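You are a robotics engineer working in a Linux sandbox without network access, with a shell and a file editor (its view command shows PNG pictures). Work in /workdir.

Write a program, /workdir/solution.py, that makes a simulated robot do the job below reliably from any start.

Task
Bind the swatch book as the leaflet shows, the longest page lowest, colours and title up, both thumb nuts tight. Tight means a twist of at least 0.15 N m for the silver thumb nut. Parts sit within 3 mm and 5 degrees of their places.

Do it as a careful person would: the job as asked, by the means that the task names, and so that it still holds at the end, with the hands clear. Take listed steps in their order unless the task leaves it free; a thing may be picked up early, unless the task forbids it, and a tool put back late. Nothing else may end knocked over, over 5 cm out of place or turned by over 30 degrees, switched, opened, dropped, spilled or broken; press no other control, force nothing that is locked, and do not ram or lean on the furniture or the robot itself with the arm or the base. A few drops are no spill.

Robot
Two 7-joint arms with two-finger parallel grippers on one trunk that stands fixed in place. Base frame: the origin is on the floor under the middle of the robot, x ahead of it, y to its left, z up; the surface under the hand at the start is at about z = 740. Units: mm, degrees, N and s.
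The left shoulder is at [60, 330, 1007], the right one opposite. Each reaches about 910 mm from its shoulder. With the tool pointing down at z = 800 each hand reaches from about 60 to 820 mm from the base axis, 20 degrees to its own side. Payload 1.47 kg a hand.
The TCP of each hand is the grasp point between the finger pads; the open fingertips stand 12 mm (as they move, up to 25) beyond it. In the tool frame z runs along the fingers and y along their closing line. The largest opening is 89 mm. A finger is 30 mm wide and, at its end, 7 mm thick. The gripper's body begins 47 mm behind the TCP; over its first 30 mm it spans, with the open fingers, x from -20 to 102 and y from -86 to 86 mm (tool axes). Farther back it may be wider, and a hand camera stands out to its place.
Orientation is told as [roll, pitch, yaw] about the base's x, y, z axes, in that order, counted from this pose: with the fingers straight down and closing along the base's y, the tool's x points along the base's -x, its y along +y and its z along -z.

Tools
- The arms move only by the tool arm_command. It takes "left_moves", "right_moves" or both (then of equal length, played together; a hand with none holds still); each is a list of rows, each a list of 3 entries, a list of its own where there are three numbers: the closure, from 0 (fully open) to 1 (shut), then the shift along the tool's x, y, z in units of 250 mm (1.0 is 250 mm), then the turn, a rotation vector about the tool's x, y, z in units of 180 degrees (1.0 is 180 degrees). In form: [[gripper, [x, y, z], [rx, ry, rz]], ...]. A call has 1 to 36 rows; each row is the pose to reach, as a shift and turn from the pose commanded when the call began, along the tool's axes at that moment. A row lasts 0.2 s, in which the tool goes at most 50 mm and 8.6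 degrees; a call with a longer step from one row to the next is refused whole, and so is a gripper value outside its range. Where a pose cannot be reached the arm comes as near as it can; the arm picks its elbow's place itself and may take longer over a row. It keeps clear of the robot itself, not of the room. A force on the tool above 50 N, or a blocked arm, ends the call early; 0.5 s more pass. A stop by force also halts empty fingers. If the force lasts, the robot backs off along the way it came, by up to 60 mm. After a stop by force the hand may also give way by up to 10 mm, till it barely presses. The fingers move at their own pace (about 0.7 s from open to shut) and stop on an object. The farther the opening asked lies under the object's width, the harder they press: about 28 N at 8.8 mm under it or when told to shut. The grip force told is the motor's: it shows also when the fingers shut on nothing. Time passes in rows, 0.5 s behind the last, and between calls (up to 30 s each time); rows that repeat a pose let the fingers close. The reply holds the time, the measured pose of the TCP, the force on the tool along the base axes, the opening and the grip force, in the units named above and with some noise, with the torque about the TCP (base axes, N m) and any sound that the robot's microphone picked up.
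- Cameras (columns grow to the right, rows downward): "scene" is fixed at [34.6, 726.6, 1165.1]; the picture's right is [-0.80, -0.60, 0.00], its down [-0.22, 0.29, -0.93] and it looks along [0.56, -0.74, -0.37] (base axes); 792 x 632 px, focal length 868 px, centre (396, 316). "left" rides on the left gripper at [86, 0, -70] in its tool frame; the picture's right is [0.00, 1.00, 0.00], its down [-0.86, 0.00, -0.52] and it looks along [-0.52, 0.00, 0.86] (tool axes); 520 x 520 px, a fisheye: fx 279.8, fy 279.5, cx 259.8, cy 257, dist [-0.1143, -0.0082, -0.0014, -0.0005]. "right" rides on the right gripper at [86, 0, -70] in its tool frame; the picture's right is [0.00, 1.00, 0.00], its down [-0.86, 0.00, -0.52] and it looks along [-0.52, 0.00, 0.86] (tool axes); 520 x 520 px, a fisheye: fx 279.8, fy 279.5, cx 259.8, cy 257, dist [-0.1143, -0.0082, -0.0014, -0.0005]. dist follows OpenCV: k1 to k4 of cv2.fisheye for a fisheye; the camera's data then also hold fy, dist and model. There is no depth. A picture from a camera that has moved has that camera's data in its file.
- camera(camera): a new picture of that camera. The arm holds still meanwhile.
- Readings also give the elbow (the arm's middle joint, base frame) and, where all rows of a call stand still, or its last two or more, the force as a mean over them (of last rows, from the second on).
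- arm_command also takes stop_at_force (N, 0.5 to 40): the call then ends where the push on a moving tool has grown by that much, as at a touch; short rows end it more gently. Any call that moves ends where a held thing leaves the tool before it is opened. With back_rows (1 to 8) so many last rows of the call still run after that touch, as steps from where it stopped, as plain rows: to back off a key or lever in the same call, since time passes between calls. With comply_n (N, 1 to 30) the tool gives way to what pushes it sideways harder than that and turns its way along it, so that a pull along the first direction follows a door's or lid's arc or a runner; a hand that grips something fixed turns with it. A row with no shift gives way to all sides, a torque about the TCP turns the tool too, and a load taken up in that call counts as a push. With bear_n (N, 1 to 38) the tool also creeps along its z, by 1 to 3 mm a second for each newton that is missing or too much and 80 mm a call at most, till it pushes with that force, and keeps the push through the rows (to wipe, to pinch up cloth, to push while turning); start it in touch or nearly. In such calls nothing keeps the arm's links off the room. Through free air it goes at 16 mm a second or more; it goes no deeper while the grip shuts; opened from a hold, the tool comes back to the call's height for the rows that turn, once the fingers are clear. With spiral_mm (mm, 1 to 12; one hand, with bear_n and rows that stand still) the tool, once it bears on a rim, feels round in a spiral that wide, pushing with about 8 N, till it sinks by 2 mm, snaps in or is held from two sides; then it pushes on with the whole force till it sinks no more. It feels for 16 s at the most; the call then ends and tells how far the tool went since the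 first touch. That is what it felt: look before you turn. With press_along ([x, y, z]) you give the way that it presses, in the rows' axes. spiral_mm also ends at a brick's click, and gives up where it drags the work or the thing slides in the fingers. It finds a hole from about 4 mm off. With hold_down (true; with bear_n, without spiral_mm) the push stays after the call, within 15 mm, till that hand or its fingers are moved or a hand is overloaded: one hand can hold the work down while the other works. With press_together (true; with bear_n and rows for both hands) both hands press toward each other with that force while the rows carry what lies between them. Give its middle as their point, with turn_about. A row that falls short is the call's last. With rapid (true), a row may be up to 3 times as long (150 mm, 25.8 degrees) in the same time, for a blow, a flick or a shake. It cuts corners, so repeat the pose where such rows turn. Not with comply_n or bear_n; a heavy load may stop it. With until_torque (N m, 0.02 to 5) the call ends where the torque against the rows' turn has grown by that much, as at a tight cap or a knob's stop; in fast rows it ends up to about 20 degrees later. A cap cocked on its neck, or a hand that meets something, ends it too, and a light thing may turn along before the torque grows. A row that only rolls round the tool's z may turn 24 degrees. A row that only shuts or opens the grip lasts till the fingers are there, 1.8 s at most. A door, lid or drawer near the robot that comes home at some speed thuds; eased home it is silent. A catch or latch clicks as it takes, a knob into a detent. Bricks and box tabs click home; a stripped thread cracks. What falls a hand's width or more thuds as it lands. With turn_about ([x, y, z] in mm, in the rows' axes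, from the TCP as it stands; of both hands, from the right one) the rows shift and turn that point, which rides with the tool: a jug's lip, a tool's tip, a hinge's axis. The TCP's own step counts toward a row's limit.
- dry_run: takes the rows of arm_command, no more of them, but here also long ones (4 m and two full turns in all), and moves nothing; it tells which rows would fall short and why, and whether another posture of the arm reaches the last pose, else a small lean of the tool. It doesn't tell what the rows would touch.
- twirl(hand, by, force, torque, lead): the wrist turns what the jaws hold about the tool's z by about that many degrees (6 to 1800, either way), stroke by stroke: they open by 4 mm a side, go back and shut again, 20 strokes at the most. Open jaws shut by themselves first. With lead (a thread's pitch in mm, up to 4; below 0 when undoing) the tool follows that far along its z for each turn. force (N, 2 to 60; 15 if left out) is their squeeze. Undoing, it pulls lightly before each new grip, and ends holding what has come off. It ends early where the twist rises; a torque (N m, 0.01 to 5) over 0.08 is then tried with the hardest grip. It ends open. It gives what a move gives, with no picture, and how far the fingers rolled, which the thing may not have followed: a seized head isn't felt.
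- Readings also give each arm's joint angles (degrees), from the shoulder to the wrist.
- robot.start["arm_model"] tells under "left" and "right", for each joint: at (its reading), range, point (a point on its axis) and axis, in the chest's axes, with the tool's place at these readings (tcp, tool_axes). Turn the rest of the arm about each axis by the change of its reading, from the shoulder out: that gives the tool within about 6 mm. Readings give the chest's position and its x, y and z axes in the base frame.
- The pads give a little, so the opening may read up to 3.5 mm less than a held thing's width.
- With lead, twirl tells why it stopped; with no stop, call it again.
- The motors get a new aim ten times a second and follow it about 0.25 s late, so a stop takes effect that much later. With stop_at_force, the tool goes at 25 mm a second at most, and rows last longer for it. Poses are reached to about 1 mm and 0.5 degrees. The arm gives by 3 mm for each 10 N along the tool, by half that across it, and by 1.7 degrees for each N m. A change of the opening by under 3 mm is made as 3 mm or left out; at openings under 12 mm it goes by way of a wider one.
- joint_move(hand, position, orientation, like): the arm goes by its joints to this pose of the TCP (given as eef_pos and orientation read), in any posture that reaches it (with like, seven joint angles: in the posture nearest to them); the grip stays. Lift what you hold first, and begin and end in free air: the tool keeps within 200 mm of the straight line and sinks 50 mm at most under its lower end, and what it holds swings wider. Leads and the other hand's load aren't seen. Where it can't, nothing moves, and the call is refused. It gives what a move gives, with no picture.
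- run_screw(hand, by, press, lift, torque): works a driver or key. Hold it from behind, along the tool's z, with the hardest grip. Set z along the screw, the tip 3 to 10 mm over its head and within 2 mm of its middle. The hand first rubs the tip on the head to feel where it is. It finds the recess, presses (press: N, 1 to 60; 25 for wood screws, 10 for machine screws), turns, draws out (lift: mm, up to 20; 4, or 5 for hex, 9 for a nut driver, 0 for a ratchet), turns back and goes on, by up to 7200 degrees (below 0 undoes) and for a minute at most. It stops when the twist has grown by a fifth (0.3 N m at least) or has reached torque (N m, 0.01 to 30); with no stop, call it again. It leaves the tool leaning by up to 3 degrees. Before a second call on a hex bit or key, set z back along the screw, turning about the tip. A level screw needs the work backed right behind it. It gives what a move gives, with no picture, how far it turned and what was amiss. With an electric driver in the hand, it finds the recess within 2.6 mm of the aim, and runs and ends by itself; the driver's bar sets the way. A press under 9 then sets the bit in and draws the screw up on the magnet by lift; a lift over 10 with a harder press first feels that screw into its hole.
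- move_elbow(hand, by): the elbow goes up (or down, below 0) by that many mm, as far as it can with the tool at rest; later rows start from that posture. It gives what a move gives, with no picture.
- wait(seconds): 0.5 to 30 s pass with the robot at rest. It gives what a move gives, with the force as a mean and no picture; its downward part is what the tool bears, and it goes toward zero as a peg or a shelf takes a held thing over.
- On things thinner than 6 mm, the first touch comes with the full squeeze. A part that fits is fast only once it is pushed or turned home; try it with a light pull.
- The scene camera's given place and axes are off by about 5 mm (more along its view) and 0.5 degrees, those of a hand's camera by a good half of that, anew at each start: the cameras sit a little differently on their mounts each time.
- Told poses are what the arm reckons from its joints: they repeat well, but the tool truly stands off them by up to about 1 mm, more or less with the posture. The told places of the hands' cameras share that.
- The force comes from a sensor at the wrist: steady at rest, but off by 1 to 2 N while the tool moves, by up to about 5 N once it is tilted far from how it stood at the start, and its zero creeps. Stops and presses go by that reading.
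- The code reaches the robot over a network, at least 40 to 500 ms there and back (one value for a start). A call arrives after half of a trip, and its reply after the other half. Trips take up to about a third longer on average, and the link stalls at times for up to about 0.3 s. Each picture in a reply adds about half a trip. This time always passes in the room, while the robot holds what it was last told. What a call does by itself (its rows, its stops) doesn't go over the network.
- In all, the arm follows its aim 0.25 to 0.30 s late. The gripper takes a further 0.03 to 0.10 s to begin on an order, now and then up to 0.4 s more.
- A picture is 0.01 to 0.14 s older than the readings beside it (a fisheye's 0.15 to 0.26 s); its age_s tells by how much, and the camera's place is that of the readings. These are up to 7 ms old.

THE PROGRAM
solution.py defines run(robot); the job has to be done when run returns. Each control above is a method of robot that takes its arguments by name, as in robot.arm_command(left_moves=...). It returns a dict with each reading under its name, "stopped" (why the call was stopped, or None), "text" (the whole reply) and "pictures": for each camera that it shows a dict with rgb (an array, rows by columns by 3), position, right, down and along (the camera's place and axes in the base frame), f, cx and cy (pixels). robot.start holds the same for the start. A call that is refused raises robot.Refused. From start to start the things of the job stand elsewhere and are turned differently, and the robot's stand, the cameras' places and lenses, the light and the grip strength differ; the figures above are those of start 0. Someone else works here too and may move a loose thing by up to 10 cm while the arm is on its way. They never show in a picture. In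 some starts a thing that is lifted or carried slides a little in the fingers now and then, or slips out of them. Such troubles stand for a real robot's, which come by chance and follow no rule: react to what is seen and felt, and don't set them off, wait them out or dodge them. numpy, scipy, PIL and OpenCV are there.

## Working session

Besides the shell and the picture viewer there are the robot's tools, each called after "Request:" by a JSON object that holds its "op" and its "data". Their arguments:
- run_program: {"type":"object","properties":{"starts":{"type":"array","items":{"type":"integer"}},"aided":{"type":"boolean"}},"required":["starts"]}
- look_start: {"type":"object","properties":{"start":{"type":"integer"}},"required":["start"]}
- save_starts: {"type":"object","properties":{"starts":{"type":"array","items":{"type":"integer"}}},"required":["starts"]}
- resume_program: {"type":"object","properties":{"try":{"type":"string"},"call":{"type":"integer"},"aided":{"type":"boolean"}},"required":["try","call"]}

Start 0 reads:
time: 0.0
left_eef_pos: [422.9, 187.2, 1016.8]
left_orientation: [0.0, 0.0, -0.1]
left_force: [0.0, 0.0, 0.0]
left_torque: [0.0, 0.0, 0.0]
left_width: 88.8
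left_gripper_force: 0.1
left_joint angles: [72.7, -24.5, -43.6, 125.4, -17.4, 73.6, -143.2]
left_elbow: [69.1, 423.9, 1289.0]
right_eef_pos: [447.0, -120.1, 1007.8]
right_orientation: [0.0, 0.0, -0.1]
right_force: [0.0, 0.0, 0.0]
right_torque: [0.0, 0.0, 0.0]
right_width: 88.8
right_gripper_force: 0.1
right_joint angles: [35.4, -7.0, -6.5, 117.8, -0.8, 69.2, -150.8]
right_elbow: [76.1, -326.1, 1303.9]
chest position: [0.0, -0.0, 1007.0]
chest axes: [[1.0, -0.0004, 0.0], [0.0004, 1.0, 0.0], [0.0, 0.0, 1.0]]
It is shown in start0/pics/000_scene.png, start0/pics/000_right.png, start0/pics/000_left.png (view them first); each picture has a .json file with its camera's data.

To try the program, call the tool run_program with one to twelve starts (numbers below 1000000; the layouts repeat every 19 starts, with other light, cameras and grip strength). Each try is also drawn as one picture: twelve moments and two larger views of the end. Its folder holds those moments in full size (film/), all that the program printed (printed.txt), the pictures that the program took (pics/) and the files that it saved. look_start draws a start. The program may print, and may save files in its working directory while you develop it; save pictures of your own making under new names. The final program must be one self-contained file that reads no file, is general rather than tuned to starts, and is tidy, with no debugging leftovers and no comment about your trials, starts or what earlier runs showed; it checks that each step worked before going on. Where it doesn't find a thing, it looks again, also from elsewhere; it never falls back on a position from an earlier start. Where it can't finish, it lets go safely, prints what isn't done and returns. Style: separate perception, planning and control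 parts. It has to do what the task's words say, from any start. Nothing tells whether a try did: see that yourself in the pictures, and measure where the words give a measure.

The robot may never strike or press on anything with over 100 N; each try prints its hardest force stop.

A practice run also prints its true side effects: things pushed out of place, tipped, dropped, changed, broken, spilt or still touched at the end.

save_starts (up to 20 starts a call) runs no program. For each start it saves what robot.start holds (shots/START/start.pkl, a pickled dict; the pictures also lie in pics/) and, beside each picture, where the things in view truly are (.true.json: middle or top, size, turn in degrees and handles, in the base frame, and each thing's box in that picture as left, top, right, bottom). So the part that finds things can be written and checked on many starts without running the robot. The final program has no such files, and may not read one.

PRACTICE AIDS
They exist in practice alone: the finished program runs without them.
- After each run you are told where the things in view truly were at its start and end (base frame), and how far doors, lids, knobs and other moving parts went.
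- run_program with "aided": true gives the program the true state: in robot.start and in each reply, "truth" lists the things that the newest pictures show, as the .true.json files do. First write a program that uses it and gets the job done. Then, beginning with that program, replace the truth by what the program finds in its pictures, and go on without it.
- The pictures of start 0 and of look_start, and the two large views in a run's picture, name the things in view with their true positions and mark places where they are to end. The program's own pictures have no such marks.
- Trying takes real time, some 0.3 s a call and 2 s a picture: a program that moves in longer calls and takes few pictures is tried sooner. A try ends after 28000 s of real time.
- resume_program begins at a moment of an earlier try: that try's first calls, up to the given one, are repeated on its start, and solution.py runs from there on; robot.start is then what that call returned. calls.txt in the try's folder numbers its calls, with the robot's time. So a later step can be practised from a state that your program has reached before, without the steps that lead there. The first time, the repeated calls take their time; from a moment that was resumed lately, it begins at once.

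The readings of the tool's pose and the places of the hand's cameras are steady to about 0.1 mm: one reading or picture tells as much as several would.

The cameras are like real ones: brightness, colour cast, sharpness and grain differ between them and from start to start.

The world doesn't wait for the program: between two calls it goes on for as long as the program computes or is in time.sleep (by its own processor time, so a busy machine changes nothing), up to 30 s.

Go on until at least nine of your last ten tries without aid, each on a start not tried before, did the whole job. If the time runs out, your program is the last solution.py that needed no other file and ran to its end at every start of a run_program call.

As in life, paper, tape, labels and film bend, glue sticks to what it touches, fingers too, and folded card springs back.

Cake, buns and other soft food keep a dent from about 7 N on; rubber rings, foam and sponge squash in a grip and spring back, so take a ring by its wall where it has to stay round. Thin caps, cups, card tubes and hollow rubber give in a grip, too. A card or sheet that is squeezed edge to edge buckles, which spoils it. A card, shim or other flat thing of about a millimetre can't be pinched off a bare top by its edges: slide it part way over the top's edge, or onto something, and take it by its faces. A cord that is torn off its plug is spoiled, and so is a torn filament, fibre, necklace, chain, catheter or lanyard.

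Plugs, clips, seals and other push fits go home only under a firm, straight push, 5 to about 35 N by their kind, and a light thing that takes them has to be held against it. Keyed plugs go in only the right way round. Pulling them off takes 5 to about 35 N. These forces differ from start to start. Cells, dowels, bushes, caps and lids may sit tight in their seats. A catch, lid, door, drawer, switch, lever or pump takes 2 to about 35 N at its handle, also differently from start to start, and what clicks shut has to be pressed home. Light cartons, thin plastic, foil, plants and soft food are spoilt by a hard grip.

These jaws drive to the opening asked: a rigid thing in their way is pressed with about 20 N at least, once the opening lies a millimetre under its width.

```bash
cd /workdir; ls -laR . | head -50; cat start0/pics/*.json
```

```text
.:
total 16
drwxr-xr-x  4 agent agent 4096 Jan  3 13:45 .
drwxr-xr-x 22 root  root  4096 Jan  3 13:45 ..
drwxr-xr-x  2 agent agent 4096 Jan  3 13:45 pics
drwxr-xr-x  3 agent agent 4096 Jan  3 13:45 start0

./pics:
total 8
drwxr-xr-x 2 agent agent 4096 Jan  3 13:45 .
drwxr-xr-x 4 agent agent 4096 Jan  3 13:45 ..

./start0:
total 12
drwxr-xr-x 3 agent agent 4096 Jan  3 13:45 .
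drwxr-xr-x 4 agent agent 4096 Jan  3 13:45 ..
drwxr-xr-x 2 agent agent 4096 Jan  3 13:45 pics

./start0/pics:
total 1408
drwxr-xr-x 2 agent agent   4096 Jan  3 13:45 .
drwxr-xr-x 3 agent agent   4096 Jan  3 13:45 ..
-rw-r--r-- 1 agent agent    270 Jan  1  1970 000_left.json
-rw-r--r-- 1 agent agent 413715 Jan  1  1970 000_left.png
-rw-r--r-- 1 agent agent    275 Jan  1  1970 000_right.json
-rw-r--r-- 1 agent agent 351368 Jan  1  1970 000_right.png
-rw-r--r-- 1 agent agent    196 Jan  1  1970 000_scene.json
-rw-r--r-- 1 agent agent 650367 Jan  1  1970 000_scene.png
{"position": [337.4, 187.5, 1086.2], "right": [0.003, 1.0, -0.0005], "down": [0.855, -0.0024, 0.5186], "along": [0.5186, -0.002, -0.855], "f": 279.8, "cx": 259.8, "cy": 257.0, "fy": 279.5, "dist": [-0.1143, -0.0082, -0.0014, -0.0005], "model": "fisheye", "age_s": 0.215}{"position": [361.1, -119.7, 1078.8], "right": [0.0032, 1.0, -0.0005], "down": [0.8548, -0.0025, 0.5189], "along": [0.5189, -0.0021, -0.8548], "f": 279.8, "cx": 259.8, "cy": 257.0, "fy": 279.5, "dist": [-0.1143, -0.0082, -0.0014, -0.0005], "model": "fisheye", "age_s": 0.206}{"position": [34.6, 726.6, 1165.1], "right": [-0.7981, -0.6025, 0.0], "down": [-0.2218, 0.2937, -0.9298], "along": [0.5602, -0.7421, -0.3681], "f": 868.2, "cx": 396.0, "cy": 316.0, "age_s": 0.068}
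```

View /workdir/start0/pics/000_scene.png

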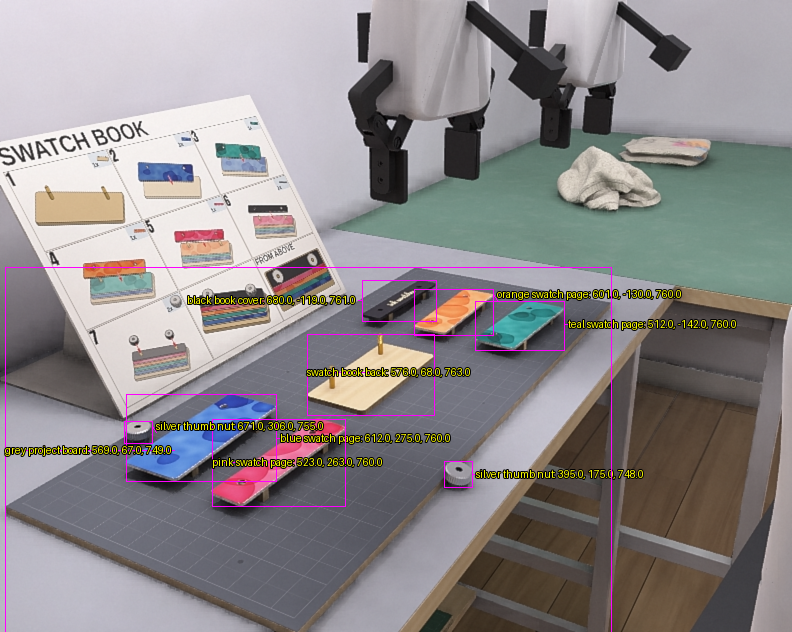

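View /workdir/start0/pics/000_right.png

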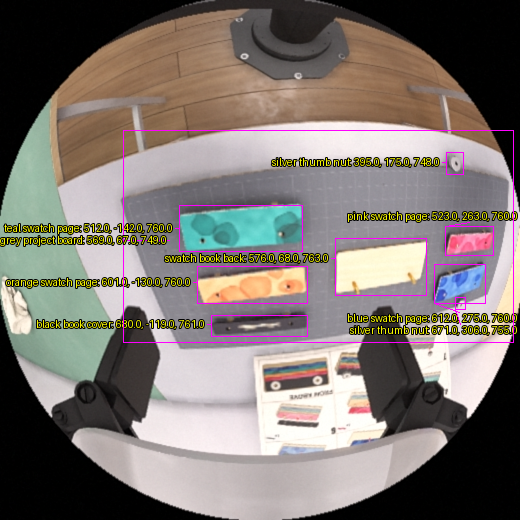

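View /workdir/start0/pics/000_left.png

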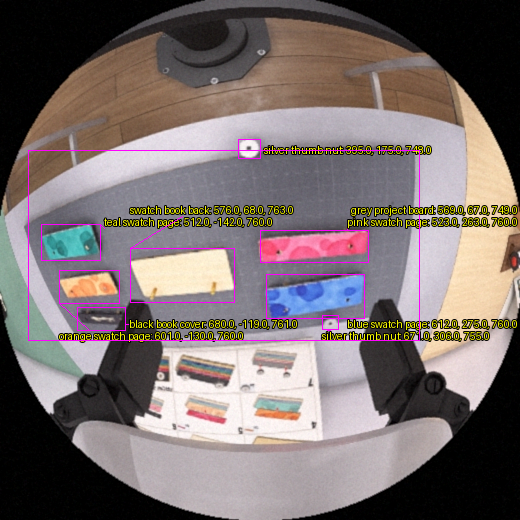

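Request:
{"op": "save_starts", "data": {"starts": [0,1,2,3,4,5,6,7,8,9,10,11,12,13,14,15,16,17,18]}}

```text
shots/0: start.pkl, pics/000_scene.true.json, pics/000_right.true.json, pics/000_left.true.json
shots/1: start.pkl, pics/000_scene.true.json, pics/000_right.true.json, pics/000_left.true.json
shots/2: start.pkl, pics/000_scene.true.json, pics/000_right.true.json, pics/000_left.true.json
shots/3: start.pkl, pics/000_scene.true.json, pics/000_right.true.json, pics/000_left.true.json
shots/4: start.pkl, pics/000_scene.true.json, pics/000_right.true.json, pics/000_left.true.json
shots/5: start.pkl, pics/000_scene.true.json, pics/000_right.true.json, pics/000_left.true.json
shots/6: start.pkl, pics/000_scene.true.json, pics/000_right.true.json, pics/000_left.true.json
shots/7: start.pkl, pics/000_scene.true.json, pics/000_right.true.json, pics/000_left.true.json
shots/8: start.pkl, pics/000_scene.true.json, pics/000_right.true.json, pics/000_left.true.json
shots/9: start.pkl, pics/000_scene.true.json, pics/000_right.true.json, pics/000_left.true.json
shots/10: start.pkl, pics/000_scene.true.json, pics/000_right.true.json, pics/000_left.true.json
shots/11: start.pkl, pics/000_scene.true.json, pics/000_right.true.json, pics/000_left.true.json
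shots/12: start.pkl, pics/000_scene.true.json, pics/000_right.true.json, pics/000_left.true.json
shots/13: start.pkl, pics/000_scene.true.json, pics/000_right.true.json, pics/000_left.true.json
shots/14: start.pkl, pics/000_scene.true.json, pics/000_right.true.json, pics/000_left.true.json
shots/15: start.pkl, pics/000_scene.true.json, pics/000_right.true.json, pics/000_left.true.json
shots/16: start.pkl, pics/000_scene.true.json, pics/000_right.true.json, pics/000_left.true.json
shots/17: start.pkl, pics/000_scene.true.json, pics/000_right.true.json, pics/000_left.true.json
shots/18: start.pkl, pics/000_scene.true.json, pics/000_right.true.json, pics/000_left.true.json
```

```bash
cd /workdir; ls -R | head -60; nproc; free -g; python3 -c "import cv2, scipy, numpy, sys; print(cv2.__version__, scipy.__version__, numpy.__version__, sys.version)"; pip list 2>/dev/null | head -50
```

```text
.:
pics
shots
start0

./pics:

./shots:
0
1
10
11
12
13
14
15
16
17
18
2
3
4
5
6
7
8
9

./shots/0:
pics
start.pkl

./shots/0/pics:
000_left.json
000_left.png
000_left.true.json
000_right.json
000_right.png
000_right.true.json
000_scene.json
000_scene.png
000_scene.true.json

./shots/1:
pics
start.pkl

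./shots/1/pics:
000_left.json
000_left.png
000_left.true.json
000_right.json
000_right.png
000_right.true.json
000_scene.json
000_scene.png
000_scene.true.json

./shots/10:
pics
2
               total        used        free      shared  buff/cache   available
Mem:               3           0           3           0           0           3
Swap:              0           0           0
4.12.0 1.16.1 2.3.5 3.13.15 (main, Aug  5 2026, 12:25:43) [GCC 15.3.0]
```

```bash
cd /workdir; cat shots/0/pics/000_scene.true.json; echo; python3 -c "
import pickle
s=pickle.load(open('shots/0/start.pkl','rb'))
for k,v in s.items():
    if k=='pictures':
        for c,p in v.items(): print(c,{a:(b if a!='rgb' else b.shape) for a,b in p.items()})
    else: print(k,repr(v))
"
```

```text
{"time_s": 0.0, "things": [{"name": "blue swatch page", "centre": [612.0, 275.0, 760.0], "size": [150.0, 59.0, 3.0], "yaw": -80.0, "tilt": 0, "foot_top_z": [759.0, 762.0], "box": [126, 394, 276, 481]}, {"name": "teal swatch page", "centre": [512.0, -142.0, 760.0], "size": [150.0, 51.0, 3.0], "yaw": -85.0, "tilt": 0, "foot_top_z": [759.0, 762.0], "box": [475, 301, 564, 350]}, {"name": "orange swatch page", "centre": [601.0, -130.0, 760.0], "size": [150.0, 43.0, 3.0], "yaw": -81.0, "tilt": 0, "foot_top_z": [759.0, 762.0], "box": [414, 289, 493, 335]}, {"name": "pink swatch page", "centre": [523.0, 263.0, 760.0], "size": [150.0, 35.0, 3.0], "yaw": -84.0, "tilt": 0, "foot_top_z": [759.0, 762.0], "box": [212, 419, 345, 506]}, {"name": "black book cover", "centre": [680.0, -119.0, 761.0], "size": [150.0, 27.0, 4.0], "yaw": -83.0, "tilt": 0, "foot_top_z": [759.0, 763.0], "box": [362, 280, 436, 321]}, {"name": "silver thumb nut", "centre": [671.0, 306.0, 755.0], "size": [24.0, 24.0, 14.0], "yaw": -129.0, "tilt": 0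, "foot_top_z": [748.0, 762.0], "box": [124, 421, 152, 443]}, {"name": "silver thumb nut", "centre": [395.0, 175.0, 748.0], "size": [24.0, 24.0, 14.0], "yaw": 153.0, "tilt": 12, "foot_top_z": [738.0, 758.0], "box": [444, 461, 472, 487]}, {"name": "swatch book back", "centre": [576.0, 68.0, 763.0], "size": [156.0, 71.0, 31.0], "yaw": -82.0, "tilt": 0, "foot_top_z": [748.0, 779.0], "box": [307, 334, 434, 415]}, {"name": "grey project board", "centre": [569.0, 67.0, 749.0], "size": [720.0, 300.0, 19.0], "yaw": -82.0, "tilt": 0, "foot_top_z": [740.0, 759.0], "box": [5, 267, 611, 632]}]}
stopped None
text 'time: 0.0\nleft_eef_pos: [422.9, 187.2, 1016.8]\nleft_orientation: [0.0, 0.0, -0.1]\nleft_force: [0.0, 0.0, 0.0]\nleft_torque: [0.0, 0.0, 0.0]\nleft_width: 88.8\nleft_gripper_force: 0.1\nleft_joint angles: [72.7, -24.5, -43.6, 125.4, -17.4, 73.6, -143.2]\nleft_elbow: [69.1, 423.9, 1289.0]\nright_eef_pos: [447.0, -120.1, 1007.8]\nright_orientation: [0.0, 0.0, -0.1]\nright_force: [0.0, 0.0, 0.0]\nright_torque: [0.0, 0.0, 0.0]\nright_width: 88.8\nright_gripper_force: 0.1\nright_joint angles: [35.4, -7.0, -6.5, 117.8, -0.8, 69.2, -150.8]\nright_elbow: [76.1, -326.1, 1303.9]\nchest position: [0.0, -0.0, 1007.0]\nchest axes: [[1.0, -0.0004, 0.0], [0.0004, 1.0, 0.0], [0.0, 0.0, 1.0]]'
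time 0.0
left_eef_pos [422.9, 187.2, 1016.8]
left_orientation [0.0, 0.0, -0.1]
left_force [0.0, 0.0, 0.0]
left_torque [0.0, 0.0, 0.0]
left_width 88.8
left_gripper_force 0.1
left_joint angles [72.7, -24.5, -43.6, 125.4, -17.4, 73.6, -143.2]
left_elbow [69.1, 423.9, 1289.0]
right_eef_pos [447.0, -120.1, 1007.8]
right_orientation [0.0, 0.0, -0.1]
right_force [0.0, 0.0, 0.0]
right_torque [0.0, 0.0, 0.0]
right_width 88.8
right_gripper_force 0.1
right_joint angles [35.4, -7.0, -6.5, 117.8, -0.8, 69.2, -150.8]
right_elbow [76.1, -326.1, 1303.9]
chest position [0.0, -0.0, 1007.0]
chest axes [[1.0, -0.0004, 0.0], [0.0004, 1.0, 0.0], [0.0, 0.0, 1.0]]
scene {'position': array([  34.6,  726.6, 1165.1]), 'right': array([-0.7981, -0.6025,  0.    ]), 'down': array([-0.2218,  0.2937, -0.9298]), 'along': array([ 0.5602, -0.7421, -0.3681]), 'f': 868.2, 'cx': 396.0, 'cy': 316.0, 'age_s': 0.068, 'rgb': (632, 792, 3)}
right {'position': array([ 361.1, -119.7, 1078.8]), 'right': array([ 3.2e-03,  1.0e+00, -5.0e-04]), 'down': array([ 0.8548, -0.0025,  0.5189]), 'along': array([ 0.5189, -0.0021, -0.8548]), 'f': 279.8, 'cx': 259.8, 'cy': 257.0, 'fy': 279.5, 'dist': array([-0.1143, -0.0082, -0.0014, -0.0005]), 'model': 'fisheye', 'age_s': 0.206, 'rgb': (520, 520, 3)}
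left {'position': array([ 337.4,  187.5, 1086.2]), 'right': array([ 3.e-03,  1.e+00, -5.e-04]), 'down': array([ 0.855 , -0.0024,  0.5186]), 'along': array([ 0.5186, -0.002 , -0.855 ]), 'f': 279.8, 'cx': 259.8, 'cy': 257.0, 'fy': 279.5, 'dist': array([-0.1143, -0.0082, -0.0014, -0.0005]), 'model': 'fisheye', 'age_s': 0.215, 'rgb': (520, 520, 3)}
arm_model {'left': {'at': [72.68, -24.54, -43.57, 125.42, -17.36, 73.63, -143.24], 'range': [[-175.0, 175.0], [-116.0, 118.0], [-175.0, 175.0], [-3.0, 181.0], [-175.0, 175.0], [-95.0, 178.0], [-175.0, 175.0]], 'point': [[60.0, 330.0, 0.0], [60.0, 330.0, 0.0], [23.8, 446.2, 266.5], [68.6, 423.9, 282.3], [362.1, 232.8, 256.7], [362.1, 232.8, 256.7], [422.9, 187.3, 159.7]], 'axis': [[0.0, 0.0, -1.0], [0.9547, 0.2977, 0.0], [0.1236, -0.3964, -0.9097], [0.505, 0.8143, -0.2862], [-0.7677, 0.5753, 0.2821], [0.5997, 0.8002, 0.0], [0.0001, -0.0001, 1.0]], 'slides': [False, False, False, False, False, False, False], 'tcp': [422.9, 187.3, 9.9], 'tool_axes': [[-1.0, 0.0015, 0.0001], [0.0015, 1.0, 0.0001], [-0.0001, 0.0001, -1.0]]}, 'right': {'at': [35.35, -6.99, -6.53, 117.78, -0.84, 69.16, -150.76], 'range': [[-175.0, 175.0], [-116.0, 118.0], [-175.0, 175.0], [-3.0, 181.0], [-175.0, 175.0], [-95.0, 178.0], [-175.0, 175.0]], 'point': [[60.0, -330.0, 0.0], [60.0, -330.0, 0.0], [30.9, -350.6, 290.8], [76.6, -325.5, 297.2], [380.7, -157.1, 247.8], [380.7, -157.1, 247.8], [447.1, -120.0, 150.8]], 'axis': [[0.0, 0.0, 1.0], [-0.5786, 0.8156, 0.0], [-0.0992, -0.0704, 0.9926], [-0.4828, 0.8756, 0.0138], [0.8161, 0.4556, -0.3557], [-0.4874, 0.8732, 0.0001], [0.0001, 0.0001, -1.0]], 'slides': [False, False, False, False, False, False, False], 'tcp': [447.1, -120.0, 1.0], 'tool_axes': [[-1.0, 0.0012, -0.0001], [0.0012, 1.0, 0.0001], [0.0001, 0.0001, -1.0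]]}}
```

```bash
cd /workdir; mkdir -p v; python3 -c "
import cv2,numpy as np
im=cv2.imread('shots/0/pics/000_scene.png')
cv2.imwrite('v/a.png',cv2.resize(im[80:430,0:360],None,fx=3.5,fy=3.5,interpolation=cv2.INTER_CUBIC))
cv2.imwrite('v/b.png',cv2.resize(im[260:520,110:580],None,fx=3,fy=3,interpolation=cv2.INTER_CUBIC))
"
```

```text
(no output)
```

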